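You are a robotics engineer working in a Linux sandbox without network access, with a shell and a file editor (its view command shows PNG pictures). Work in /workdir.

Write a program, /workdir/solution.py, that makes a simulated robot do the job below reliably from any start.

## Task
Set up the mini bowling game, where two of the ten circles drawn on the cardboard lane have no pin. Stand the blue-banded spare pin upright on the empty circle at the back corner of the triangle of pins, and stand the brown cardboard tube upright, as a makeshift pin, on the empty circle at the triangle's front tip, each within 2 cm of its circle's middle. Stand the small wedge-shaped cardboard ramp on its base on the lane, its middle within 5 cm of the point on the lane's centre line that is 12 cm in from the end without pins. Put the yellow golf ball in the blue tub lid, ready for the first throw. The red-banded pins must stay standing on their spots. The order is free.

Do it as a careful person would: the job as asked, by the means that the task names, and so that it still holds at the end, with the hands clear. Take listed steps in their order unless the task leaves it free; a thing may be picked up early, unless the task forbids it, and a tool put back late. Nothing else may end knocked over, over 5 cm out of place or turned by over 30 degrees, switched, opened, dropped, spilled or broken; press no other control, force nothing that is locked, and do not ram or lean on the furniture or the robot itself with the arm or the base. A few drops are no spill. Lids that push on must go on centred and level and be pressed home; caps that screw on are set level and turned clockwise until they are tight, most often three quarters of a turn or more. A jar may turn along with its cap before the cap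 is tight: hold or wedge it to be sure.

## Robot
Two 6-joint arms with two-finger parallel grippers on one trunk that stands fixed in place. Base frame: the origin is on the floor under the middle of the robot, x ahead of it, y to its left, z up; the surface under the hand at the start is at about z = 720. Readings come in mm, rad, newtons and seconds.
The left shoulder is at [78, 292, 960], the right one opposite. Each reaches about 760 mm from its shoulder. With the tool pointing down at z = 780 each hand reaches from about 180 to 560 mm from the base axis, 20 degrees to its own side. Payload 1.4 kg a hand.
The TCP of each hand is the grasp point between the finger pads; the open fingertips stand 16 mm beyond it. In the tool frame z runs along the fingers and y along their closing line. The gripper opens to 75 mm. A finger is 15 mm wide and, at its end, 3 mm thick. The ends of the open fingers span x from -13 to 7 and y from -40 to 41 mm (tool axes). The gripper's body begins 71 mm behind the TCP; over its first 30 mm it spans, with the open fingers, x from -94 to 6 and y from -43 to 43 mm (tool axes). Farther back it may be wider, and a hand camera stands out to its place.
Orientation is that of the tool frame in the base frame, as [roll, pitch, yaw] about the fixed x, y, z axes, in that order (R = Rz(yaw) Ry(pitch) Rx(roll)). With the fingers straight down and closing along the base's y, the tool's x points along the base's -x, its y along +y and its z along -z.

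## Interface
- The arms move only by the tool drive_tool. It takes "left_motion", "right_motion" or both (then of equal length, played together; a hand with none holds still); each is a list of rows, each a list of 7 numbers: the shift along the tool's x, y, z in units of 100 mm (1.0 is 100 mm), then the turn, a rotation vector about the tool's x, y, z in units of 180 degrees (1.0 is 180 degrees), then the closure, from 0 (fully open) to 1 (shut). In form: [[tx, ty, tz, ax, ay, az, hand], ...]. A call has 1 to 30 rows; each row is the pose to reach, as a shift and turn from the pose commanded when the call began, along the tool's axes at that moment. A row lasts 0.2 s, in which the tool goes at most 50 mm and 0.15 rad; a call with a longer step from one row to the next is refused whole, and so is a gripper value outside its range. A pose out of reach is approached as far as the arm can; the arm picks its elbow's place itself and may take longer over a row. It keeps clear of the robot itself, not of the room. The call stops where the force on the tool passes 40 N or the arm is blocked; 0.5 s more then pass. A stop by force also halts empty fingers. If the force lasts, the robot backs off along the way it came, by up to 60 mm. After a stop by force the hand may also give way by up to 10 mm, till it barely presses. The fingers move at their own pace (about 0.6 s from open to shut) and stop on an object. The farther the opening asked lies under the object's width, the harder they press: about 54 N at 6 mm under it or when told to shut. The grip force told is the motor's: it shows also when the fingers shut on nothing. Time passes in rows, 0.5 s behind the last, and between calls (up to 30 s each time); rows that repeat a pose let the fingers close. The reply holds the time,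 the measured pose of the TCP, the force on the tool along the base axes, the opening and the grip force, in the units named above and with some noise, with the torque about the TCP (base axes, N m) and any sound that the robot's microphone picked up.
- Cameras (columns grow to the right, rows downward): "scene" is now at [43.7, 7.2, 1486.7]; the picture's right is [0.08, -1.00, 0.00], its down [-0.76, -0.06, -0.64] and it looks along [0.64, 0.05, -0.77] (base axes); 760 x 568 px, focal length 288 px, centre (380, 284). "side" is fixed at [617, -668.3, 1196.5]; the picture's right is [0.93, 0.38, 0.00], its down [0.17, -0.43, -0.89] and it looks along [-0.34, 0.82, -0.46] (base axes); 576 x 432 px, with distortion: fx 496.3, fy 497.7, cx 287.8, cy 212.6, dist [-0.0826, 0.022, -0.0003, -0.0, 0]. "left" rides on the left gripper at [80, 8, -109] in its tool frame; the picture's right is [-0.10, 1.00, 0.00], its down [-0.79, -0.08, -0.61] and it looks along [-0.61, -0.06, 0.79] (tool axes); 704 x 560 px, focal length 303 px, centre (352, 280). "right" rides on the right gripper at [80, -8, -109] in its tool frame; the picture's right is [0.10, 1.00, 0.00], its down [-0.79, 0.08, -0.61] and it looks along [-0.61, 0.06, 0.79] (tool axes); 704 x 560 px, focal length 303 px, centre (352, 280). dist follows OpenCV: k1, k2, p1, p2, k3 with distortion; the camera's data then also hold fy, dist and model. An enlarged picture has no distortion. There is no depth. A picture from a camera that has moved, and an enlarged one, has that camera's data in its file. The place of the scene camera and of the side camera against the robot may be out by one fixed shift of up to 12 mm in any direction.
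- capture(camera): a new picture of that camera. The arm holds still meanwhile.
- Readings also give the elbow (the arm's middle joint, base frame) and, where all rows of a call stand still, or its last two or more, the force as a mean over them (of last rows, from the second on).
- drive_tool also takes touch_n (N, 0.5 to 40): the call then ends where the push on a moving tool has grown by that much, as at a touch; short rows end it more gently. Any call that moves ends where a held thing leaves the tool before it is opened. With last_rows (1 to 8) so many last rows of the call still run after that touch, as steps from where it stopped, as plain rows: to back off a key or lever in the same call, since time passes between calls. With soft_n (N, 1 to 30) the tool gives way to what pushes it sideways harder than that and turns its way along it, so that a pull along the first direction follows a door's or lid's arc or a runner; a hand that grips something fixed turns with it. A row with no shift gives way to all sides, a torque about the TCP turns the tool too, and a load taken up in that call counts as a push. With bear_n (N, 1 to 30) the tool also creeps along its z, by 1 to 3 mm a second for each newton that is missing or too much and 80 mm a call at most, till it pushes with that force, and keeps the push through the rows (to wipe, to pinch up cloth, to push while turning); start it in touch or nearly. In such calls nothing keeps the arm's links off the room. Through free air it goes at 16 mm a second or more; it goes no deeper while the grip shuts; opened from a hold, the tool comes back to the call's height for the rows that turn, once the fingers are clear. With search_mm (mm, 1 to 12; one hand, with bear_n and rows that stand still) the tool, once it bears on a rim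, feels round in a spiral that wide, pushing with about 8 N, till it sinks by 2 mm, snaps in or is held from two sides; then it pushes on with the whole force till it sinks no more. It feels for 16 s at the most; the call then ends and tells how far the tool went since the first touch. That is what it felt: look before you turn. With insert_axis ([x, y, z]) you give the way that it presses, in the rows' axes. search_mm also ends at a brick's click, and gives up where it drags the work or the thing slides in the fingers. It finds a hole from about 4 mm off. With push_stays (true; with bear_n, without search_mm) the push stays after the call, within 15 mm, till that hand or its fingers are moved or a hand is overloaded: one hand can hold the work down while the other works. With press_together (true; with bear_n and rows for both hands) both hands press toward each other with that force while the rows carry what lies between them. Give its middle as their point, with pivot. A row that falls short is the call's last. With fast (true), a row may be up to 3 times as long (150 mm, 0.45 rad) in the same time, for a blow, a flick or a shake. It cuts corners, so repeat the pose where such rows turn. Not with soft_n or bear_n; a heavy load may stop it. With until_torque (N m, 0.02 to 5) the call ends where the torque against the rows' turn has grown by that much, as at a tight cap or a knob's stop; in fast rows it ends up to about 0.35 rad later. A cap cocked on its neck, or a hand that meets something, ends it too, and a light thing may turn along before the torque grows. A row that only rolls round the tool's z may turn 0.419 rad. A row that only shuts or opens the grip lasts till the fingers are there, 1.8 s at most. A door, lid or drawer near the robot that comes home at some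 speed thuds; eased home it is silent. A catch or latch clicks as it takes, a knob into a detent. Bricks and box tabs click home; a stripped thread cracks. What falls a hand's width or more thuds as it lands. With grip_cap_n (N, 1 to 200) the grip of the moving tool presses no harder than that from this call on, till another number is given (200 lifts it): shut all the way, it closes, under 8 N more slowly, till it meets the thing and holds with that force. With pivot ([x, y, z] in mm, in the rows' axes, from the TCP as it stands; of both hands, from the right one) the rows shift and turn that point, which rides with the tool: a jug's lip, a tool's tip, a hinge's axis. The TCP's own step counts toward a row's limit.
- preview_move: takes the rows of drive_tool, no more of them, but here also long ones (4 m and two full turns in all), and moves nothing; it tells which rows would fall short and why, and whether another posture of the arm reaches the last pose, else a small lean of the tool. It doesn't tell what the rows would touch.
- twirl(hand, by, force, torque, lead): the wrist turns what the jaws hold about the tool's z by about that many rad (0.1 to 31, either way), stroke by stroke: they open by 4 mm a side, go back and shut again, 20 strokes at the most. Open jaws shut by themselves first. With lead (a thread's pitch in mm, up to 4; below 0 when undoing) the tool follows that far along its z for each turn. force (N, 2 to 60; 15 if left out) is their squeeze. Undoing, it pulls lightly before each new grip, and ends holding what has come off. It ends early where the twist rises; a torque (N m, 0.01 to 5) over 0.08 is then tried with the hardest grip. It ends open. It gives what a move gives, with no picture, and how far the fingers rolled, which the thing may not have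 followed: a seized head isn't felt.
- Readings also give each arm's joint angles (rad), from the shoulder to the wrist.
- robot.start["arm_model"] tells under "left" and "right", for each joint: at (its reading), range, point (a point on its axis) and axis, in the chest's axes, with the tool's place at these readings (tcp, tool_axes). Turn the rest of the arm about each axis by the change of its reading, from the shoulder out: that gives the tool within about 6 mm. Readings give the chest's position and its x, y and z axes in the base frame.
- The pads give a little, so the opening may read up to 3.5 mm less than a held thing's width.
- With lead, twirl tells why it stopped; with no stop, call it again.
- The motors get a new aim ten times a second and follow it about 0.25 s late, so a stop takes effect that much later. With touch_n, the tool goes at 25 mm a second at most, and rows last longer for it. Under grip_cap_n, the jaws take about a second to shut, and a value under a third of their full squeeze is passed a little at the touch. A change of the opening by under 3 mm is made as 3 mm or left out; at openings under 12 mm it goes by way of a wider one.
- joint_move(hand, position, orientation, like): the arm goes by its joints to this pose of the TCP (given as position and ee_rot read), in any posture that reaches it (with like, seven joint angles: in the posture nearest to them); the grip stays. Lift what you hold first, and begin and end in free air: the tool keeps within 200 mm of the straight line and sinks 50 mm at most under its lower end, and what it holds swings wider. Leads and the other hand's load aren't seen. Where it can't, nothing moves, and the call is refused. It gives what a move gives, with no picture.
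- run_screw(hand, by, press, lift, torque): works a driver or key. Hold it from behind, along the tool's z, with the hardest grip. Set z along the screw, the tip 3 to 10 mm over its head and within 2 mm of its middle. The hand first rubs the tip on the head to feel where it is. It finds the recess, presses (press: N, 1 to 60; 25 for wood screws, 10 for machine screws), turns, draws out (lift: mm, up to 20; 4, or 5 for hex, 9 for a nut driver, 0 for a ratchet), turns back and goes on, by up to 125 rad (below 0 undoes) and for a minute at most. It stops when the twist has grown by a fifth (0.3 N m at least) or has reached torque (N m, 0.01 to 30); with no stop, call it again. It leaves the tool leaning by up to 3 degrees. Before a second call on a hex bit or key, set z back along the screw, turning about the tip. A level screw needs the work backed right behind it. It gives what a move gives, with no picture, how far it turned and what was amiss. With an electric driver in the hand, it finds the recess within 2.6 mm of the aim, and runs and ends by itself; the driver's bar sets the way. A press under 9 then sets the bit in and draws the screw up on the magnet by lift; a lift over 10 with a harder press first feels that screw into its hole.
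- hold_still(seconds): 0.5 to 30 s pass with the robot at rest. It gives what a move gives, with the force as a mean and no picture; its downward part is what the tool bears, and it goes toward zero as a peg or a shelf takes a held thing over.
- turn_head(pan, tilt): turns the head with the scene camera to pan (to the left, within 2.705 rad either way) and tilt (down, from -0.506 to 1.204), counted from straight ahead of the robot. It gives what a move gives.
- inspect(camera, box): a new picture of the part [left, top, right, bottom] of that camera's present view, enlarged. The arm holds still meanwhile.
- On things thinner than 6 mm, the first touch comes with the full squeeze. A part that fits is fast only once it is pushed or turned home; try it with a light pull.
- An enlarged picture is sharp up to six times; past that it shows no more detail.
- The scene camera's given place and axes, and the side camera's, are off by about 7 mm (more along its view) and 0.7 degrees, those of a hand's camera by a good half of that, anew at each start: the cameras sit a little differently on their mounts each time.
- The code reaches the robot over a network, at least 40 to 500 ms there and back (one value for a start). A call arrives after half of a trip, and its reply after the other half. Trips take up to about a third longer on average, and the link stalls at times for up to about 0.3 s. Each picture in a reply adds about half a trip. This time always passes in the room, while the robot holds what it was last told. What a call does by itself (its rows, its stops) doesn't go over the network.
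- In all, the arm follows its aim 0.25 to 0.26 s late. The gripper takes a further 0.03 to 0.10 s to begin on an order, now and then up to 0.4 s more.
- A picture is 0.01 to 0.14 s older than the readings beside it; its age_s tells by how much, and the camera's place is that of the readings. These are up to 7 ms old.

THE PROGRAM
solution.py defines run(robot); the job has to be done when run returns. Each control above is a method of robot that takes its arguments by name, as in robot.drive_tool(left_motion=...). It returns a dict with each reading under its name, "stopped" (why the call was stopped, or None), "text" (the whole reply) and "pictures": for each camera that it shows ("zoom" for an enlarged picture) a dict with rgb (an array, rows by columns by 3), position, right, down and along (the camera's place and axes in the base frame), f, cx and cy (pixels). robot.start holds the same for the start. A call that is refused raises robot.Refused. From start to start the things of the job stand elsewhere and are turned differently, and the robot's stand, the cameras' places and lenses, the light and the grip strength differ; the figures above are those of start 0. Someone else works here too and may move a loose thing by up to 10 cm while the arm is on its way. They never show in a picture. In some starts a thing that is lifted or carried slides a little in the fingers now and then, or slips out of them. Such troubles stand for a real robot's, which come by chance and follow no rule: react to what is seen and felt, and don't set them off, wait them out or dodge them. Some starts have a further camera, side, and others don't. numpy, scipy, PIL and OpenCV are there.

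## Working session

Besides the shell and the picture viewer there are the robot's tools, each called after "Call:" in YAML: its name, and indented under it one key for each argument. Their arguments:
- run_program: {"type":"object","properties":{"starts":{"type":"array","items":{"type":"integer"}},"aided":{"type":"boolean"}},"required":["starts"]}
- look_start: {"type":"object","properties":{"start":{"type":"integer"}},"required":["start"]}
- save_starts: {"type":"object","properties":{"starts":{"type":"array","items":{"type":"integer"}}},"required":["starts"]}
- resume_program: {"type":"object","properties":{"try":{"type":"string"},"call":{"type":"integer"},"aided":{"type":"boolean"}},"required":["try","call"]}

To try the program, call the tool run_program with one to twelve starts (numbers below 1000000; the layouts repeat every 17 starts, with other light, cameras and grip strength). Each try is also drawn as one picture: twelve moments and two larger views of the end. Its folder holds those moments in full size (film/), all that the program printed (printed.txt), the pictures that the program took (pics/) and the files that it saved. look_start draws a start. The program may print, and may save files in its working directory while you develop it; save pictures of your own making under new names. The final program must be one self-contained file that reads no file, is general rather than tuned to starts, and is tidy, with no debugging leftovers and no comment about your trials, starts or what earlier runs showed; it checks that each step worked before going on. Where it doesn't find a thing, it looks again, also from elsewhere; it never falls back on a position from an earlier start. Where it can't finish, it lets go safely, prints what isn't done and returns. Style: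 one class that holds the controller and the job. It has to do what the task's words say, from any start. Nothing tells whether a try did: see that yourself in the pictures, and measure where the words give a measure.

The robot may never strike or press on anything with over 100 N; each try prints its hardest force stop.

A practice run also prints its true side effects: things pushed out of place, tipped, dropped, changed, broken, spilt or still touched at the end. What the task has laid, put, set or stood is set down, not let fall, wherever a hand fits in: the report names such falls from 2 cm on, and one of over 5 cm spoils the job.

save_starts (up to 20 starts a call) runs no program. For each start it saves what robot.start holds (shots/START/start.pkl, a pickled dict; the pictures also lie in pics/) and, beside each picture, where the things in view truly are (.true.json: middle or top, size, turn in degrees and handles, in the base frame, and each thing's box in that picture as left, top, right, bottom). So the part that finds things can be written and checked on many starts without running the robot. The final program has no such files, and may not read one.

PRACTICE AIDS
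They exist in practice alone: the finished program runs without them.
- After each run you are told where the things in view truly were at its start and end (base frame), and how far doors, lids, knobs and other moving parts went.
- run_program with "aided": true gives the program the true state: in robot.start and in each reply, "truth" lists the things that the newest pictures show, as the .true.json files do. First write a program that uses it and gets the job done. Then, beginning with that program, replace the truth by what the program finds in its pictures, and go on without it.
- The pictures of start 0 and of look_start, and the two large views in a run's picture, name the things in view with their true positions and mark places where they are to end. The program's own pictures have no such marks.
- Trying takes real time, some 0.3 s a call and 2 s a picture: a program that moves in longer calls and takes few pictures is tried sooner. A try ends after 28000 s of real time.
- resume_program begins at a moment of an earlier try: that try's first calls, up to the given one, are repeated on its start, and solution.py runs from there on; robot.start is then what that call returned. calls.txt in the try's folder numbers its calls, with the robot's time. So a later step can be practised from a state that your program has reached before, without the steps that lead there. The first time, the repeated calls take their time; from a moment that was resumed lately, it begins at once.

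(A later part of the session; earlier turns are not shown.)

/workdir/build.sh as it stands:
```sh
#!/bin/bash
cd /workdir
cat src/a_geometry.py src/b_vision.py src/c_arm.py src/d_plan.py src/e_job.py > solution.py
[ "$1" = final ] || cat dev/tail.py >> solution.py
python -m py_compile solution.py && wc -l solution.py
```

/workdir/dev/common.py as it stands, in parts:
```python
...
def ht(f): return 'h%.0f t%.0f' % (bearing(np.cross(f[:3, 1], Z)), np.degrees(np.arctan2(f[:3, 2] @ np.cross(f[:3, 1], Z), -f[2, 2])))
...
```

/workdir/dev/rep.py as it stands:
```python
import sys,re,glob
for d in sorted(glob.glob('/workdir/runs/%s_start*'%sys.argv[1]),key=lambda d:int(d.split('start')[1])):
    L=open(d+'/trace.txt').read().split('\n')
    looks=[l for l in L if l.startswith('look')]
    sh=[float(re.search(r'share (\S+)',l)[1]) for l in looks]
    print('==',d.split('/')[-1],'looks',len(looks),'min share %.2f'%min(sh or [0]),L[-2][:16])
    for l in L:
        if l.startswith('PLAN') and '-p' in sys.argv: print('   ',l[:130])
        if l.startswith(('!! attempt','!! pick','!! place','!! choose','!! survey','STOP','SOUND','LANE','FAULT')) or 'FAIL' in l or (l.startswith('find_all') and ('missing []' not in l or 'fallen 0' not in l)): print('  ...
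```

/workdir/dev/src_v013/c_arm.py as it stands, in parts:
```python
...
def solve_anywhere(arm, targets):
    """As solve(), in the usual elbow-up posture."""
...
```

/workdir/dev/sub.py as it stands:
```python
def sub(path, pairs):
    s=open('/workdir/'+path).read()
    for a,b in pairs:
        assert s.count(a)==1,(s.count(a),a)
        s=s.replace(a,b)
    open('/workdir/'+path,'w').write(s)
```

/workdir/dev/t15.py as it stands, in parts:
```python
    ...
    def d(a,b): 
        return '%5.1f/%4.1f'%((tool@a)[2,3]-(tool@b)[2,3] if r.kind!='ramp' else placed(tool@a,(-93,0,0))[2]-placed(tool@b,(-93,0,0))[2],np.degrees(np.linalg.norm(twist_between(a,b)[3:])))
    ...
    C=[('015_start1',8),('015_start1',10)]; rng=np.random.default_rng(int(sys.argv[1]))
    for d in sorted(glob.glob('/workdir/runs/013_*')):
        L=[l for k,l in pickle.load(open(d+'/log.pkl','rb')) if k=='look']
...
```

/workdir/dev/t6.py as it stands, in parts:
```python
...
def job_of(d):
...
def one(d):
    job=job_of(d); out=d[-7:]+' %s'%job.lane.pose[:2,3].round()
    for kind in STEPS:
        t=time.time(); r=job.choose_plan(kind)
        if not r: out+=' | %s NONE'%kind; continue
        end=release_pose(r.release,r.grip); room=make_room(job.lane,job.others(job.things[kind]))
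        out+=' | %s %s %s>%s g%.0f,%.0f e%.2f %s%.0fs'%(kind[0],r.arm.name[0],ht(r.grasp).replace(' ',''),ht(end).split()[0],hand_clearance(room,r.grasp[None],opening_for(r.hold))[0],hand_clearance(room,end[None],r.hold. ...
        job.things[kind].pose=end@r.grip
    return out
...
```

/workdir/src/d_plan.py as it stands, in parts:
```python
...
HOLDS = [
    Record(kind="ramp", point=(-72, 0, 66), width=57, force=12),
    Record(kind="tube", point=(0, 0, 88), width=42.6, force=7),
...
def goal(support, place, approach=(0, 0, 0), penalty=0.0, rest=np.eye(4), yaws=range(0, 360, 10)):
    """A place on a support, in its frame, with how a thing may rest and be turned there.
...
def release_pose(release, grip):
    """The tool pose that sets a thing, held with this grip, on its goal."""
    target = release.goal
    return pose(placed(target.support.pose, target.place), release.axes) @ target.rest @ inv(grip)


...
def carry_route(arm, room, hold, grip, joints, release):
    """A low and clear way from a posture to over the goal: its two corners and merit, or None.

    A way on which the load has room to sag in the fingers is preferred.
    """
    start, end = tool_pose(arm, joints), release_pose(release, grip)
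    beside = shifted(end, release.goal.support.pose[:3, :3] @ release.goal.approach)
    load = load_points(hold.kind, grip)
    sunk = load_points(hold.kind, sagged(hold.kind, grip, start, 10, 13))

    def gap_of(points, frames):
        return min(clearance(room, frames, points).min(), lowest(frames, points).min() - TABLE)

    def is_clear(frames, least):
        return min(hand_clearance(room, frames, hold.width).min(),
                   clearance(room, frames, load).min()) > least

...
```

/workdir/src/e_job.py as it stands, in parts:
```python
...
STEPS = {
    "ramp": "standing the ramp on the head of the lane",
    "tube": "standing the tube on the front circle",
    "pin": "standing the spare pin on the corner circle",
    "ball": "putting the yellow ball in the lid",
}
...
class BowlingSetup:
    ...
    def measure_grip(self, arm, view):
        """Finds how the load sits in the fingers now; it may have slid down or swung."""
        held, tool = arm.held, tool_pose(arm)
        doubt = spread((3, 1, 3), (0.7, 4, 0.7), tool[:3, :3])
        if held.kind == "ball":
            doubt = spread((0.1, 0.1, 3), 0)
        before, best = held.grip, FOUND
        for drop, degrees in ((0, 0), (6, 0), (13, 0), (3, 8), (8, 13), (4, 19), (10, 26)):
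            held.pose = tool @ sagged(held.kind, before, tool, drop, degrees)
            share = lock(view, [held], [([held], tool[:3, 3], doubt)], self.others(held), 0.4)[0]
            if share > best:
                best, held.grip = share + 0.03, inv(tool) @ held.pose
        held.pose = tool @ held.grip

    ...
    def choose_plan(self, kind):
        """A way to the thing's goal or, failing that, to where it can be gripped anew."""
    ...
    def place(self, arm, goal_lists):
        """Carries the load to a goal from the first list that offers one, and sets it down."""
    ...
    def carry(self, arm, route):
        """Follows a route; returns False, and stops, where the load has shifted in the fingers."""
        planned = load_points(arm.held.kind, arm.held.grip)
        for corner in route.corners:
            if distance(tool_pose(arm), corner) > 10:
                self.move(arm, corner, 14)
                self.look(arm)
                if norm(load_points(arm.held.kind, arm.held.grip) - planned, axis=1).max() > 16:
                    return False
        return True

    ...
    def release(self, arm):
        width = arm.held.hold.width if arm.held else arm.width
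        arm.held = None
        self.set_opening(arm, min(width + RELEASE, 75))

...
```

View /workdir/dev/t.png

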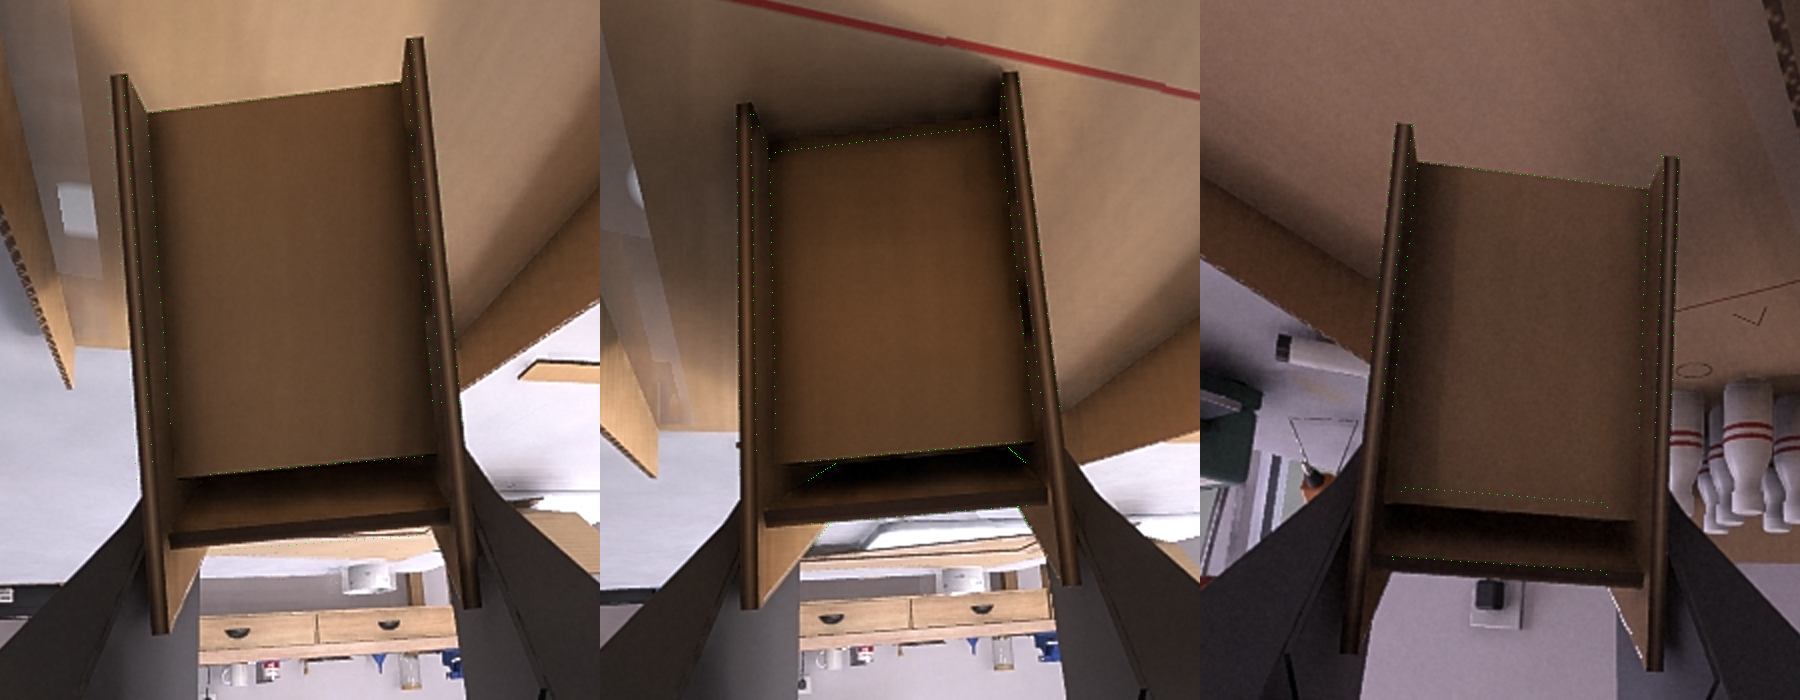

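```bash
cd /workdir && python - <<'E'
import sys; sys.path.insert(0,'dev')
from sub import sub
sub('src/e_job.py',[
('''        for drop, degrees in ((0, 0), (6, 0), (13, 0), (3, 8), (8, 13), (4, 19), (10, 26)):
''','''        for degrees, drop in product((0, 7, 14, 22), (0, 6, 13)):
'''),
('axis=1).max() > 16:','axis=1).max() > 18:'),
])
sub('src/d_plan.py',[('grip, start, 10, 13))','grip, start, 13, 14))'),('width=57, force=12','width=57, force=24')])
E
cat runs/013_*/trace.txt | grep -E "opening \w+ 0 " | awk '{print $5}' | sort -n | uniq -c | tr '\n' ' '; cd dev; OMP_NUM_THREADS=1 timeout 280 python t15.py 1 14 | grep ramp; OMP_NUM_THREADS=1 timeout 290 python - <<'E'
from t6 import *
import t6
def one(d):
    job=job_of(d); out=d[-7:]
    for kind in STEPS:
        t=time.time(); r=job.choose_plan(kind)
        if not r: out+=' | %s NONE'%kind; continue
        end=release_pose(r.release,r.grip)
        out+=' | %s %s %s>%s up%.0f e%.2f %s%.0fs'%(kind[0],r.arm.name[0],ht(r.grasp).replace(' ',''),ht(end).split()[0],r.route.corners[1][2,3]-end[2,3],solve_anywhere(r.arm,[r.route.corners[1]])[0][0,2],'ASIDE ' if r.release.goal.place[2]==0 else '',time.time()-t)
        job.things[kind].pose=end@r.grip
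    return out
with Pool(2) as p:
    for o in p.imap(one,sorted(glob.glob('/workdir/runs/013_*'))): print(o,flush=True)
E
```

```text
      1 17.0       2 17.1       1 17.2       1 17.3       3 17.4       3 17.5       1 17.8       2 41.0       2 41.1       3 41.2       1 41.3       2 41.4       3 41.5       5 41.6       1 42.0       1 42.2       2 42.3       1 42.4       1 42.7       1 56.1       2 56.2       6 56.3       2 56.4       1 56.8 015_start1  8 ramp share 0.91 change  -6.4/14.1 1s |  -0.0/ 0.2  -0.1/ 2.5   0.1/ 0.1  -1.6/ 0.3  -0.2/ 2.4  -1.7/ 1.4  -0.0/ 0.2
015_start1 10 ramp share 0.96 change -12.1/ 0.3 1s |  -0.1/ 0.2   4.7/ 5.7   0.3/ 0.5  -0.3/ 0.5  -0.7/ 1.6   4.3/ 2.8  -0.1/ 0.2
013_start101  8 ramp share 0.85 change   0.1/ 2.6 1s |  -0.1/ 0.8  -2.1/ 2.7  -0.0/ 0.3   1.8/ 8.4  -0.0/ 0.2   1.3/ 6.7  -2.0/ 3.2
013_start101  8 ramp share 0.85 change   0.1/ 2.6 1s |  -0.1/ 0.8  -2.1/ 2.7  -0.0/ 0.3   1.8/ 8.4  -0.0/ 0.2   1.3/ 6.7  -2.0/ 3.2
013_start215  9 ramp share 0.84 change  -0.3/ 0.7 2s |  -0.1/ 0.3  -0.2/ 0.4   0.0/ 0.0  -0.1/ 0.2  -0.0/ 0.1  -0.7/ 1.6  -0.1/ 0.3
013_start215  7 ramp share 0.88 change   0.1/ 1.1 1s |  -0.4/ 1.0  -0.5/ 1.0   0.0/ 0.0  -0.5/ 0.9   0.7/ 2.3  -0.7/ 1.7  -2.4/ 1.8
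013_start333  9 ramp share 0.86 change  -0.3/ 1.4 1s |  -0.1/ 0.4  -2.3/ 1.2  -0.0/ 0.2   2.0/ 8.4   1.4/ 5.7   2.0/ 8.4  -2.2/ 1.6
013_start333  9 ramp share 0.86 change  -0.3/ 1.4 1s |  -0.1/ 0.4  -2.3/ 1.2  -0.0/ 0.2   2.0/ 8.4   1.4/ 5.7   2.0/ 8.4  -2.2/ 1.6
013_start34  7 ramp share 0.81 change   0.4/ 0.7 3s |  -0.2/ 0.4  -2.3/ 1.6  -0.0/ 0.1  -0.1/ 0.2   0.0/ 0.1   1.1/ 3.3  -1.9/ 2.5
013_start34  9 ramp share 0.84 change   0.1/ 2.1 1s |  -0.2/ 0.5  -2.1/ 2.4  -0.0/ 0.2  -0.3/ 0.9  -0.0/ 0.1   1.1/ 3.4  -0.2/ 0.5
tart101 | r r h82t44>h50 up121 e0.67 13s | t l h-10t38>h-10 up89 e0.84 6s | p l h0t25>h0 up89 e1.03 7s | b l h-30t0>h0 up41 e0.93 10s
tart215 | r r h92t38>h59 up113 e0.89 12s | t l h-10t32>h-11 up89 e1.06 6s | p l h10t15>h19 up89 e1.06 6s | b l h-50t0>h-60 up40 e1.49 12s
tart333 | r r h89t44>h49 up113 e0.61 18s | t l h-10t44>h-21 up89 e0.98 7s | p l h10t25>h9 up81 e0.96 5s | b l h-40t0>h-40 up41 e1.25 9s
start34 | r r h90t38>h60 up113 e0.92 17s | t l h-10t38>h-10 up89 e1.14 8s | p l h0t15>h10 up89 e1.03 6s | b l h-50t0>h-10 up40 e0.95 13s
start36 | r l h-98t25>h-70 up89 e0.83 14s | t l h-30t25>h-70 up89 e0.72 9s | p l h-10t15>h-30 up89 e1.41 7s | b r h140t-22>h50 up42 e1.71 16s
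start39 | r r h82t32>h70 up121 e0.93 12s | t l h-20t25>h-70 up81 e0.63 7s | p l h-10t15>h-30 up89 e1.36 6s | b r h-10t-35>h40 up40 e1.64 6s
art4444 | r r h90t44>h60 up113 e1.01 13s | t l h-20t32>h-20 up89 e0.90 11s | p l h-10t15>h-30 up89 e1.03 7s | b l h-50t-22>h30 up40 e0.97 12s
start47 | r l h-94t38>h-59 up81 e0.75 11s | t l h-10t38>h-9 up89 e0.94 10s | p l h0t25>h1 up89 e1.13 7s | b l h-40t0>h-40 up41 e1.29 8s
start49 | r r h91t32>h70 up105 e0.92 16s | t l h-50t25>h-70 up89 e0.63 9s | p l h-10t15>h-30 up89 e1.37 5s | b l h-50t-22>h20 up40 e1.00 10s
start50 | r r h82t44>h50 up121 e0.69 14s | t l h-10t38>h-10 up89 e0.85 9s | p l h0t25>h0 up89 e1.04 5s | b l h-30t0>h10 up39 e0.96 9s
start52 | r l h-87t32>h-60 up89 e0.94 14s | t l h-30t38>h-70 up89 e0.75 12s | p l h-20t15>h-30 up89 e1.15 11s | b r h40t0>h40 up42 e1.93 8s
start60 | r l h-72t44>h-70 up113 e0.79 20s | t l h-30t15>h-70 up89 e0.71 12s | p l h10t0>h10 up81 e1.03 6s | b l h-50t-22>h-30 up41 e0.99 8s
```

```bash
cd /workdir && ./build.sh
```

```text
1667 solution.py
```

Call:
run_program:
  starts: [1020,1021,1022,1023,1024,1025,1026,1027,1028,1029,1030,1031]

```text
start 1020: the program ran to its end; ended at 431 s after 188 calls; force stops 0; side effects: none; picture: runs/016_start1020/film.png
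truly, at the start (base frame, mm): blue-banded spare pin middle [392.0, 268.0, 762.0], turned 108.0 degrees; cardboard tube middle [400.0, 176.0, 770.0], turned 13.0 degrees; front pin spot top [613.0, 180.0, 723.0], turned 90.0 degrees; small trial ramp middle [430.0, -80.0, 770.0], turned 90.0 degrees; head of the lane top [613.0, -13.0, 723.0], turned 90.0 degrees; golf ball middle [293.0, 181.0, 741.0], turned 108.0 degrees; blue tub lid top [325.0, -93.0, 724.0], turned 1.0 degrees; tub lid middle [325.0, -93.0, 729.0], turned 1.0 degrees; golf ball middle [320.0, -250.0, 741.0], turned 90.0 degrees; bowling pin middle [568.0, 258.0, 766.0], turned -70.0 degrees; bowling pin middle [590.0, 219.0, 766.0], turned 170.0 degrees; bowling pin middle [590.0, 297.0, 766.0], turned 50.0 degrees; bowling pin middle [613.0, 258.0, 766.0], turned -110.0 degrees; bowling pin middle [635.0, 219.0, 766.0], turned 130.0 degrees; bowling pin middle [635.0, 297.0, 766.0], turned 10.0 degrees; bowling lane middle [613.0, 120.0, 772.0], turned 90.0 degrees
truly, at the end (base frame, mm): blue-banded spare pin middle [548.0, 299.0, 766.0], turned 97.0 degrees; cardboard tube middle [615.0, 172.0, 773.0], turned 24.0 degrees; front pin spot top [613.0, 180.0, 723.0], turned 90.0 degrees; small trial ramp middle [617.0, -6.0, 774.0], turned 69.0 degrees; head of the lane top [613.0, -13.0, 723.0], turned 90.0 degrees; golf ball middle [325.0, -94.0, 745.0], turned 138.0 degrees; blue tub lid top [325.0, -93.0, 724.0], turned 1.0 degrees; golf ball middle [320.0, -250.0, 741.0], turned 90.0 degrees; tub lid middle [325.0, -93.0, 729.0], turned 1.0 degrees
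The bowling game is set up.

start 1021: the program ran to its end; ended at 587 s after 256 calls; force stops 0; side effects: none; picture: runs/016_start1021/film.png
truly, at the start (base frame, mm): blue-banded spare pin middle [367.0, 243.0, 762.0], turned 81.0 degrees; cardboard tube middle [364.0, 159.0, 770.0], turned 15.0 degrees; front pin spot top [613.0, 180.0, 723.0], turned 90.0 degrees; small trial ramp middle [447.0, -70.0, 770.0], turned -86.0 degrees; head of the lane top [613.0, -13.0, 723.0], turned 90.0 degrees; golf ball middle [355.0, 42.0, 741.0], turned 90.0 degrees; blue tub lid top [338.0, -148.0, 724.0], turned -4.0 degrees; tub lid middle [338.0, -148.0, 729.0], turned -4.0 degrees; golf ball middle [320.0, -250.0, 741.0], turned 90.0 degrees; bowling pin middle [568.0, 258.0, 766.0], turned -70.0 degrees; bowling pin middle [590.0, 219.0, 766.0], turned 170.0 degrees; bowling pin middle [590.0, 297.0, 766.0], turned 50.0 degrees; tapered cardboard offcut middle [591.0, -164.0, 722.0], turned 170.0 degrees; bowling pin middle [613.0, 258.0, 766.0], turned -110.0 degrees; bowling pin middle [635.0, 219.0, 766.0], turned 130.0 degrees; bowling lane middle [613.0, 120.0, 772.0], turned 90.0 degrees
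truly, at the end (base frame, mm): blue-banded spare pin middle [547.0, 301.0, 766.0], turned 72.0 degrees; cardboard tube middle [616.0, 171.0, 773.0], turned 38.0 degrees; front pin spot top [613.0, 180.0, 723.0], turned 90.0 degrees; small trial ramp middle [620.0, -13.0, 774.0], turned -70.0 degrees; head of the lane top [613.0, -13.0, 723.0], turned 90.0 degrees; golf ball middle [337.0, -148.0, 745.0], turned 90.0 degrees; blue tub lid top [338.0, -148.0, 724.0], turned -4.0 degrees; golf ball middle [320.0, -250.0, 741.0], turned 90.0 degrees; tub lid middle [338.0, -148.0, 729.0], turned -4.0 degrees; bowling pin middle [568.0, 258.0, 766.0], turned -70.0 degrees
While standing the ramp on the head of the lane: the ramp is no longer where it was
While looking over the table: the arm fell short
The bowling game is set up.

start 1022: the program ran to its end; ended at 386 s after 191 calls; force stops 0; side effects: none; picture: runs/016_start1022/film.png
truly, at the start (base frame, mm): blue-banded spare pin middle [345.0, 248.0, 762.0], turned -106.0 degrees; cardboard tube middle [354.0, 154.0, 770.0], turned 109.0 degrees; front pin spot top [563.0, 180.0, 723.0], turned 90.0 degrees; small trial ramp middle [395.0, -109.0, 770.0], turned -98.0 degrees; head of the lane top [563.0, -13.0, 723.0], turned 90.0 degrees; golf ball middle [377.0, 67.0, 741.0], turned 140.0 degrees; blue tub lid top [225.0, -84.0, 724.0], turned 88.0 degrees; tub lid middle [225.0, -84.0, 729.0], turned 88.0 degrees; golf ball middle [270.0, -250.0, 741.0], turned 90.0 degrees; bowling pin middle [518.0, 258.0, 766.0], turned -70.0 degrees; bowling pin middle [540.0, 219.0, 766.0], turned 170.0 degrees; bowling pin middle [540.0, 297.0, 766.0], turned 50.0 degrees; bowling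 pin middle [563.0, 258.0, 766.0], turned -110.0 degrees; tapered cardboard offcut middle [541.0, -164.0, 722.0], turned 170.0 degrees; bowling lane middle [563.0, 120.0, 772.0], turned 90.0 degrees; bowling pin middle [585.0, 219.0, 766.0], turned 130.0 degrees
truly, at the end (base frame, mm): blue-banded spare pin middle [497.0, 300.0, 766.0], turned -107.0 degrees; cardboard tube middle [565.0, 170.0, 773.0], turned 60.0 degrees; front pin spot top [563.0, 180.0, 723.0], turned 90.0 degrees; small trial ramp middle [565.0, -2.0, 774.0], turned -80.0 degrees; head of the lane top [563.0, -13.0, 723.0], turned 90.0 degrees; golf ball middle [223.0, -84.0, 745.0], turned 40.0 degrees; blue tub lid top [225.0, -84.0, 724.0], turned 88.0 degrees; golf ball middle [270.0, -250.0, 741.0], turned 90.0 degrees; tub lid middle [225.0, -84.0, 729.0], turned 88.0 degrees; bowling pin middle [518.0, 258.0, 766.0], turned -70.0 degrees; bowling pin middle [540.0, 297.0, 766.0], turned 50.0 degrees; bowling pin middle [540.0, 219.0, 766.0], turned 170.0 degrees; bowling pin middle [563.0, 258.0, 766.0], turned -110.0 degrees
The bowling game is set up.

start 1023: the program ran to its end; ended at 458 s after 208 calls; force stops 0; side effects: none; picture: runs/016_start1023/film.png
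truly, at the start (base frame, mm): blue-banded spare pin middle [345.0, 272.0, 762.0], turned 33.0 degrees; cardboard tube middle [341.0, 196.0, 770.0], turned 73.0 degrees; front pin spot top [563.0, 180.0, 723.0], turned 90.0 degrees; small trial ramp middle [392.0, -46.0, 770.0], turned 104.0 degrees; head of the lane top [563.0, -13.0, 723.0], turned 90.0 degrees; golf ball middle [224.0, 127.0, 741.0], turned 65.0 degrees; blue tub lid top [246.0, -90.0, 724.0], turned 125.0 degrees; tub lid middle [246.0, -90.0, 729.0], turned 125.0 degrees; bowling pin middle [518.0, 258.0, 766.0], turned -70.0 degrees; bowling pin middle [540.0, 219.0, 766.0], turned 170.0 degrees; bowling pin middle [540.0, 297.0, 766.0], turned 50.0 degrees; bowling pin middle [563.0, 258.0, 766.0], turned -110.0 degrees; golf ball middle [270.0, -250.0, 741.0], turned 90.0 degrees; bowling pin middle [585.0, 219.0, 766.0], turned 130.0 degrees; bowling lane middle [563.0, 120.0, 772.0], turned 90.0 degrees; bowling pin middle [585.0, 297.0, 766.0], turned 10.0 degrees
truly, at the end (base frame, mm): blue-banded spare pin middle [495.0, 300.0, 766.0], turned 43.0 degrees; cardboard tube middle [564.0, 172.0, 773.0], turned 32.0 degrees; front pin spot top [563.0, 180.0, 723.0], turned 90.0 degrees; small trial ramp middle [563.0, -5.0, 774.0], turned 90.0 degrees; head of the lane top [563.0, -13.0, 723.0], turned 90.0 degrees; golf ball middle [250.0, -91.0, 745.0], turned 85.0 degrees; blue tub lid top [246.0, -90.0, 724.0], turned 125.0 degrees; golf ball middle [270.0, -250.0, 741.0], turned 90.0 degrees; tub lid middle [246.0, -90.0, 729.0], turned 125.0 degrees; bowling pin middle [518.0, 258.0, 766.0], turned -70.0 degrees; bowling pin middle [540.0, 297.0, 766.0], turned 50.0 degrees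; bowling pin middle [540.0, 219.0, 766.0], turned 170.0 degrees; bowling pin middle [563.0, 258.0, 766.0], turned -110.0 degrees
The bowling game is set up.

start 1024: the program ran to its end; ended at 394 s after 187 calls; force stops 0; side effects: none; picture: runs/016_start1024/film.png
truly, at the start (base frame, mm): blue-banded spare pin middle [378.0, 255.0, 762.0], turned 88.0 degrees; cardboard tube middle [387.0, 194.0, 770.0], turned -65.0 degrees; front pin spot top [613.0, 180.0, 723.0], turned 90.0 degrees; small trial ramp middle [439.0, -52.0, 770.0], turned 81.0 degrees; head of the lane top [613.0, -13.0, 723.0], turned 90.0 degrees; golf ball middle [311.0, 115.0, 741.0], turned 69.0 degrees; blue tub lid top [283.0, -112.0, 724.0], turned -94.0 degrees; tub lid middle [283.0, -112.0, 729.0], turned -94.0 degrees; golf ball middle [320.0, -250.0, 741.0], turned 90.0 degrees; bowling pin middle [568.0, 258.0, 766.0], turned -70.0 degrees; bowling pin middle [590.0, 219.0, 766.0], turned 170.0 degrees; bowling pin middle [590.0, 297.0, 766.0], turned 50.0 degrees; bowling pin middle [613.0, 258.0, 766.0], turned -110.0 degrees; bowling pin middle [635.0, 219.0, 766.0], turned 130.0 degrees; bowling pin middle [635.0, 297.0, 766.0], turned 10.0 degrees; bowling lane middle [613.0, 120.0, 772.0], turned 90.0 degrees
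truly, at the end (base frame, mm): blue-banded spare pin middle [550.0, 301.0, 766.0], turned 78.0 degrees; cardboard tube middle [613.0, 173.0, 773.0], turned -51.0 degrees; front pin spot top [613.0, 180.0, 723.0], turned 90.0 degrees; small trial ramp middle [615.0, -5.0, 774.0], turned 70.0 degrees; head of the lane top [613.0, -13.0, 723.0], turned 90.0 degrees; golf ball middle [282.0, -112.0, 745.0], turned 69.0 degrees; blue tub lid top [283.0, -112.0, 724.0], turned -94.0 degrees; golf ball middle [320.0, -250.0, 741.0], turned 90.0 degrees; tub lid middle [283.0, -112.0, 729.0], turned -94.0 degrees
The bowling game is set up.

start 1025: the program ran to its end; ended at 410 s after 214 calls; force stops 0; side effects: none; picture: runs/016_start1025/film.png
truly, at the start (base frame, mm): blue-banded spare pin middle [361.0, 267.0, 762.0], turned 65.0 degrees; left corner spot top [496.0, 297.0, 723.0], turned 90.0 degrees; cardboard tube middle [343.0, 185.0, 770.0], turned -25.0 degrees; front pin spot top [563.0, 180.0, 723.0], turned 90.0 degrees; small trial ramp middle [399.0, 15.0, 770.0], turned 82.0 degrees; head of the lane top [563.0, -13.0, 723.0], turned 90.0 degrees; golf ball middle [213.0, 89.0, 741.0], turned -174.0 degrees; blue tub lid top [243.0, -144.0, 724.0], turned -87.0 degrees; bowling pin middle [518.0, 258.0, 766.0], turned -70.0 degrees; tub lid middle [243.0, -144.0, 729.0], turned -87.0 degrees; bowling pin middle [541.0, 297.0, 766.0], turned 50.0 degrees; bowling pin middle [540.0, 219.0, 766.0], turned 170.0 degrees; bowling pin middle [563.0, 258.0, 766.0], turned -110.0 degrees; bowling pin middle [586.0, 297.0, 766.0], turned 10.0 degrees; golf ball middle [270.0, -250.0, 741.0], turned 90.0 degrees; bowling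 pin middle [586.0, 219.0, 766.0], turned 130.0 degrees
truly, at the end (base frame, mm): blue-banded spare pin middle [498.0, 299.0, 766.0], turned 54.0 degrees; left corner spot top [496.0, 297.0, 723.0], turned 90.0 degrees; cardboard tube middle [566.0, 171.0, 773.0], turned -65.0 degrees; front pin spot top [563.0, 180.0, 723.0], turned 90.0 degrees; small trial ramp middle [566.0, -6.0, 774.0], turned 80.0 degrees; head of the lane top [563.0, -13.0, 723.0], turned 90.0 degrees; golf ball middle [245.0, -143.0, 745.0], turned -172.0 degrees; blue tub lid top [243.0, -143.0, 724.0], turned -87.0 degrees; golf ball middle [270.0, -250.0, 741.0], turned 90.0 degrees; tub lid middle [243.0, -143.0, 729.0], turned -87.0 degrees; bowling pin middle [518.0, 258.0, 766.0], turned -70.0 degrees; bowling pin middle [541.0, 297.0, 766.0], turned 50.0 degrees; bowling pin middle [541.0, 219.0, 766.0], turned 170.0 degrees
The bowling game is set up.

start 1026: the program ran to its end; ended at 454 s after 193 calls; force stops 0; side effects: none; picture: runs/016_start1026/film.png
truly, at the start (base frame, mm): blue-banded spare pin middle [368.0, 258.0, 762.0], turned 167.0 degrees; cardboard tube middle [372.0, 168.0, 770.0], turned -66.0 degrees; front pin spot top [613.0, 180.0, 723.0], turned 90.0 degrees; small trial ramp middle [430.0, -80.0, 770.0], turned 90.0 degrees; head of the lane top [613.0, -13.0, 723.0], turned 90.0 degrees; golf ball middle [393.0, 83.0, 741.0], turned 73.0 degrees; blue tub lid top [303.0, -79.0, 724.0], turned 17.0 degrees; tub lid middle [303.0, -79.0, 729.0], turned 17.0 degrees; golf ball middle [320.0, -250.0, 741.0], turned 90.0 degrees; bowling pin middle [568.0, 258.0, 766.0], turned -70.0 degrees; bowling pin middle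 [590.0, 219.0, 766.0], turned 170.0 degrees; bowling pin middle [591.0, 297.0, 766.0], turned 50.0 degrees; bowling pin middle [613.0, 258.0, 766.0], turned -110.0 degrees; bowling pin middle [636.0, 219.0, 766.0], turned 130.0 degrees; bowling lane middle [613.0, 120.0, 772.0], turned 90.0 degrees; bowling pin middle [636.0, 297.0, 766.0], turned 10.0 degrees
truly, at the end (base frame, mm): blue-banded spare pin middle [548.0, 299.0, 766.0], turned 167.0 degrees; cardboard tube middle [614.0, 171.0, 773.0], turned -46.0 degrees; front pin spot top [613.0, 180.0, 723.0], turned 90.0 degrees; small trial ramp middle [614.0, 1.0, 774.0], turned 70.0 degrees; head of the lane top [613.0, -13.0, 723.0], turned 90.0 degrees; golf ball middle [301.0, -79.0, 745.0], turned 73.0 degrees; blue tub lid top [303.0, -79.0, 724.0], turned 17.0 degrees; golf ball middle [320.0, -250.0, 741.0], turned 90.0 degrees; tub lid middle [303.0, -79.0, 729.0], turned 17.0 degrees; bowling pin middle [568.0, 258.0, 766.0], turned -70.0 degrees
While standing the ramp on the head of the lane: the ramp is no longer where it was
The bowling game is set up.

start 1027: the program ran to its end; ended at 429 s after 187 calls; force stops 0; side effects: none; picture: runs/016_start1027/film.png
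truly, at the start (base frame, mm): blue-banded spare pin middle [364.0, 266.0, 762.0], turned 130.0 degrees; cardboard tube middle [374.0, 191.0, 770.0], turned 140.0 degrees; front pin spot top [613.0, 180.0, 723.0], turned 90.0 degrees; small trial ramp middle [430.0, -80.0, 770.0], turned 90.0 degrees; head of the lane top [613.0, -13.0, 723.0], turned 90.0 degrees; golf ball middle [255.0, 185.0, 741.0], turned 139.0 degrees; blue tub lid top [312.0, -113.0, 724.0], turned -72.0 degrees; tub lid middle [312.0, -113.0, 729.0], turned -72.0 degrees; golf ball middle [320.0, -250.0, 741.0], turned 90.0 degrees; bowling pin middle [568.0, 258.0, 766.0], turned -70.0 degrees; bowling pin middle [590.0, 219.0, 766.0], turned 170.0 degrees; bowling pin middle [590.0, 297.0, 766.0], turned 50.0 degrees; bowling pin middle [613.0, 258.0, 766.0], turned -110.0 degrees; bowling pin middle [635.0, 219.0, 766.0], turned 130.0 degrees; bowling lane middle [613.0, 120.0, 772.0], turned 90.0 degrees; bowling pin middle [635.0, 297.0, 766.0], turned 10.0 degrees
truly, at the end (base frame, mm): blue-banded spare pin middle [545.0, 301.0, 766.0], turned 120.0 degrees; cardboard tube middle [614.0, 174.0, 773.0], turned 150.0 degrees; front pin spot top [613.0, 180.0, 723.0], turned 90.0 degrees; small trial ramp middle [614.0, -6.0, 774.0], turned 69.0 degrees; head of the lane top [613.0, -13.0, 723.0], turned 90.0 degrees; golf ball middle [311.0, -112.0, 745.0], turned 169.0 degrees; blue tub lid top [312.0, -113.0, 724.0], turned -72.0 degrees; golf ball middle [320.0, -250.0, 741.0], turned 90.0 degrees; tub lid middle [312.0, -113.0, 729.0], turned -72.0 degrees
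The bowling game is set up.

start 1028: the program ran to its end; ended at 379 s after 183 calls; force stops 0; side effects: none; picture: runs/016_start1028/film.png
truly, at the start (base frame, mm): blue-banded spare pin middle [375.0, 246.0, 762.0], turned -89.0 degrees; cardboard tube middle [376.0, 187.0, 770.0], turned 93.0 degrees; front pin spot top [613.0, 180.0, 723.0], turned 90.0 degrees; small trial ramp middle [453.0, -7.0, 770.0], turned 87.0 degrees; head of the lane top [613.0, -13.0, 723.0], turned 90.0 degrees; golf ball middle [253.0, 99.0, 741.0], turned -14.0 degrees; blue tub lid top [285.0, -55.0, 724.0], turned -138.0 degrees; tub lid middle [285.0, -55.0, 729.0], turned -138.0 degrees; bowling pin middle [568.0, 258.0, 766.0], turned -70.0 degrees; bowling pin middle [590.0, 297.0, 766.0], turned 50.0 degrees; golf ball middle [320.0, -250.0, 741.0], turned 90.0 degrees; bowling pin middle [590.0, 219.0, 766.0], turned 170.0 degrees; bowling pin middle [613.0, 258.0, 766.0], turned -110.0 degrees; bowling pin middle [635.0, 297.0, 766.0], turned 10.0 degrees; bowling pin middle [635.0, 219.0, 766.0], turned 130.0 degrees; bowling pin middle [658.0, 258.0, 766.0], turned -150.0 degrees
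truly, at the end (base frame, mm): blue-banded spare pin middle [547.0, 301.0, 766.0], turned -89.0 degrees; cardboard tube middle [615.0, 170.0, 773.0], turned 82.0 degrees; front pin spot top [613.0, 180.0, 723.0], turned 90.0 degrees; small trial ramp middle [614.0, -6.0, 774.0], turned 70.0 degrees; head of the lane top [613.0, -13.0, 723.0], turned 90.0 degrees; golf ball middle [283.0, -55.0, 745.0], turned 36.0 degrees; blue tub lid top [285.0, -55.0, 724.0], turned -138.0 degrees; golf ball middle [320.0, -250.0, 741.0], turned 90.0 degrees; tub lid middle [285.0, -55.0, 729.0], turned -138.0 degrees; bowling pin middle [568.0, 258.0, 766.0], turned -70.0 degrees
The bowling game is set up.

start 1029: the program ran to its end; ended at 429 s after 184 calls; force stops 0; side effects: none; picture: runs/016_start1029/film.png
truly, at the start (base frame, mm): blue-banded spare pin middle [311.0, 319.0, 762.0], turned 23.0 degrees; cardboard tube middle [317.0, 209.0, 770.0], turned -40.0 degrees; front pin spot top [563.0, 230.0, 723.0], turned 90.0 degrees; small trial ramp middle [380.0, -91.0, 770.0], turned 108.0 degrees; head of the lane top [563.0, 37.0, 723.0], turned 90.0 degrees; golf ball middle [230.0, 141.0, 741.0], turned -66.0 degrees; blue tub lid top [233.0, -57.0, 724.0], turned 1.0 degrees; tub lid middle [233.0, -57.0, 729.0], turned 1.0 degrees; golf ball middle [270.0, -200.0, 741.0], turned 90.0 degrees; bowling pin middle [518.0, 308.0, 766.0], turned -70.0 degrees; bowling pin middle [540.0, 347.0, 766.0], turned 50.0 degrees; bowling pin middle [540.0, 269.0, 766.0], turned 170.0 degrees; bowling pin middle [563.0, 308.0, 766.0], turned -110.0 degrees; bowling pin middle [585.0, 347.0, 766.0], turned 10.0 degrees; bowling pin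 middle [585.0, 269.0, 766.0], turned 130.0 degrees; bowling lane middle [563.0, 170.0, 772.0], turned 90.0 degrees
truly, at the end (base frame, mm): blue-banded spare pin middle [496.0, 351.0, 766.0], turned 22.0 degrees; cardboard tube middle [563.0, 221.0, 773.0], turned -42.0 degrees; front pin spot top [563.0, 230.0, 723.0], turned 90.0 degrees; small trial ramp middle [564.0, 46.0, 774.0], turned 80.0 degrees; head of the lane top [563.0, 37.0, 723.0], turned 90.0 degrees; golf ball middle [234.0, -57.0, 745.0], turned -55.0 degrees; blue tub lid top [233.0, -57.0, 724.0], turned 1.0 degrees; golf ball middle [270.0, -200.0, 741.0], turned 90.0 degrees; tub lid middle [233.0, -57.0, 729.0], turned 1.0 degrees; bowling pin middle [518.0, 308.0, 766.0], turned -70.0 degrees; bowling pin middle [540.0, 347.0, 766.0], turned 50.0 degrees; bowling pin middle [540.0, 269.0, 766.0], turned 170.0 degrees; bowling pin middle [563.0, 308.0, 766.0], turned -110.0 degrees
The bowling game is set up.

start 1030: the program ran to its end; ended at 416 s after 200 calls; force stops 0; side effects: none; picture: runs/016_start1030/film.png
truly, at the start (base frame, mm): blue-banded spare pin middle [441.0, 325.0, 762.0], turned -116.0 degrees; left corner spot top [595.0, 347.0, 723.0], turned 90.0 degrees; cardboard tube middle [423.0, 222.0, 770.0], turned 169.0 degrees; front pin spot top [663.0, 230.0, 723.0], turned 90.0 degrees; small trial ramp middle [480.0, -30.0, 770.0], turned 90.0 degrees; head of the lane top [663.0, 37.0, 723.0], turned 90.0 degrees; golf ball middle [318.0, 133.0, 741.0], turned 49.0 degrees; blue tub lid top [361.0, -4.0, 724.0], turned 179.0 degrees; tub lid middle [361.0, -4.0, 729.0], turned 179.0 degrees; golf ball middle [370.0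, -200.0, 741.0], turned 90.0 degrees; bowling pin middle [618.0, 308.0, 766.0], turned -70.0 degrees; bowling pin middle [640.0, 269.0, 766.0], turned 170.0 degrees; bowling pin middle [640.0, 347.0, 766.0], turned 50.0 degrees; bowling pin middle [663.0, 308.0, 766.0], turned -110.0 degrees; bowling lane middle [663.0, 170.0, 772.0], turned 90.0 degrees; bowling pin middle [685.0, 269.0, 766.0], turned 130.0 degrees
truly, at the end (base frame, mm): blue-banded spare pin middle [597.0, 352.0, 766.0], turned -116.0 degrees; left corner spot top [596.0, 347.0, 723.0], turned 90.0 degrees; cardboard tube middle [663.0, 221.0, 773.0], turned 159.0 degrees; front pin spot top [663.0, 230.0, 723.0], turned 90.0 degrees; small trial ramp middle [667.0, 45.0, 774.0], turned 59.0 degrees; head of the lane top [663.0, 37.0, 723.0], turned 90.0 degrees; golf ball middle [358.0, -2.0, 745.0], turned 48.0 degrees; blue tub lid top [361.0, -4.0, 724.0], turned 179.0 degrees; golf ball middle [370.0, -200.0, 741.0], turned 90.0 degrees
While standing the ramp on the head of the lane: the ramp is no longer where it was
The bowling game is set up.

start 1031: the program ran to its end; ended at 400 s after 184 calls; force stops 0; side effects: none; picture: runs/016_start1031/film.png
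truly, at the start (base frame, mm): blue-banded spare pin middle [374.0, 327.0, 762.0], turned 171.0 degrees; cardboard tube middle [393.0, 224.0, 770.0], turned 19.0 degrees; front pin spot top [613.0, 230.0, 723.0], turned 90.0 degrees; small trial ramp middle [429.0, -58.0, 770.0], turned 93.0 degrees; head of the lane top [613.0, 37.0, 723.0], turned 90.0 degrees; golf ball middle [329.0, 109.0, 741.0], turned 166.0 degrees; blue tub lid top [299.0, -17.0, 724.0], turned 152.0 degrees; tub lid middle [299.0, -17.0, 729.0], turned 152.0 degrees; golf ball middle [320.0, -200.0, 741.0], turned 90.0 degrees; tapered cardboard offcut middle [591.0, -114.0, 722.0], turned 170.0 degrees; bowling pin middle [568.0, 308.0, 766.0], turned -70.0 degrees; bowling pin middle [590.0, 269.0, 766.0], turned 170.0 degrees; bowling pin middle [590.0, 347.0, 766.0], turned 50.0 degrees; bowling pin middle [613.0, 308.0, 766.0], turned -110.0 degrees; bowling pin middle [635.0, 269.0, 766.0], turned 130.0 degrees; bowling lane middle [613.0, 170.0, 772.0], turned 90.0 degrees
truly, at the end (base frame, mm): blue-banded spare pin middle [548.0, 352.0, 766.0], turned 171.0 degrees; cardboard tube middle [615.0, 223.0, 773.0], turned 30.0 degrees; front pin spot top [613.0, 230.0, 723.0], turned 90.0 degrees; small trial ramp middle [615.0, 48.0, 774.0], turned 79.0 degrees; head of the lane top [613.0, 37.0, 723.0], turned 90.0 degrees; golf ball middle [297.0, -15.0, 745.0], turned 168.0 degrees; blue tub lid top [299.0, -17.0, 724.0], turned 152.0 degrees; golf ball middle [320.0, -200.0, 741.0], turned 90.0 degrees; tub lid middle [299.0, -17.0, 729.0], turned 152.0 degrees
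The bowling game is set up.
```

```bash
cd /workdir && python dev/rep.py 016 | head -120; wc -l src/*
```

```text
== 016_start1020 looks 55 min share 0.85 real time 1261.7
== 016_start1021 looks 68 min share 0.72 real time 1426.5
    !! pick RuntimeError('the ramp is no longer where it was')
    !! survey RuntimeError('the arm fell short')
== 016_start1022 looks 53 min share 0.87 real time 1191.5
== 016_start1023 looks 56 min share 0.81 real time 1248.5
    find_all 1 missing ['ball'] red 0.85 fallen 0 lane [549.9 117.5 720. ] y90 l0 0.90; ramp [
    find_all 2 missing ['ball'] red 0.84 fallen 0 lane [549.9 117.5 720. ] y90 l0 0.90; ramp [
    find_all 3 missing ['ball'] red 0.81 fallen 0 lane [549.9 117.5 720. ] y90 l0 0.89; ramp [
    find_all 5 missing ['ball'] red 0.78 fallen 0 lane [549.9 117.5 720. ] y90 l0 0.91; ramp [
== 016_start1024 looks 55 min share 0.79 real time 1226.6
== 016_start1025 looks 56 min share 0.83 real time 1240.1
    find_all 1 missing ['ball'] red 0.83 fallen 0 lane [564.7 113.5 720. ] y90 l0 0.92; ramp [
    find_all 2 missing ['ball'] red 0.84 fallen 0 lane [564.7 113.5 720. ] y90 l0 0.93; ramp [
    find_all 3 missing ['ball'] red 0.79 fallen 0 lane [564.7 113.5 720. ] y90 l0 0.93; ramp [
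    find_all 5 missing ['ball'] red 0.82 fallen 0 lane [564.7 113.5 720. ] y90 l0 0.91; ramp [
== 016_start1026 looks 55 min share 0.63 real time 1342.7
    !! pick RuntimeError('the ramp is no longer where it was')
== 016_start1027 looks 54 min share 0.75 real time 1247.0
== 016_start1028 looks 53 min share 0.84 real time 1175.4
== 016_start1029 looks 52 min share 0.77 real time 1239.5
== 016_start1030 looks 54 min share 0.75 real time 1266.6
    !! pick RuntimeError('the ramp is no longer where it was')
== 016_start1031 looks 54 min share 0.78 real time 1285.6
  367 src/a_geometry.py
  331 src/b_vision.py
  186 src/c_arm.py
  200 src/d_plan.py
  510 src/e_job.py
 1594 total
```

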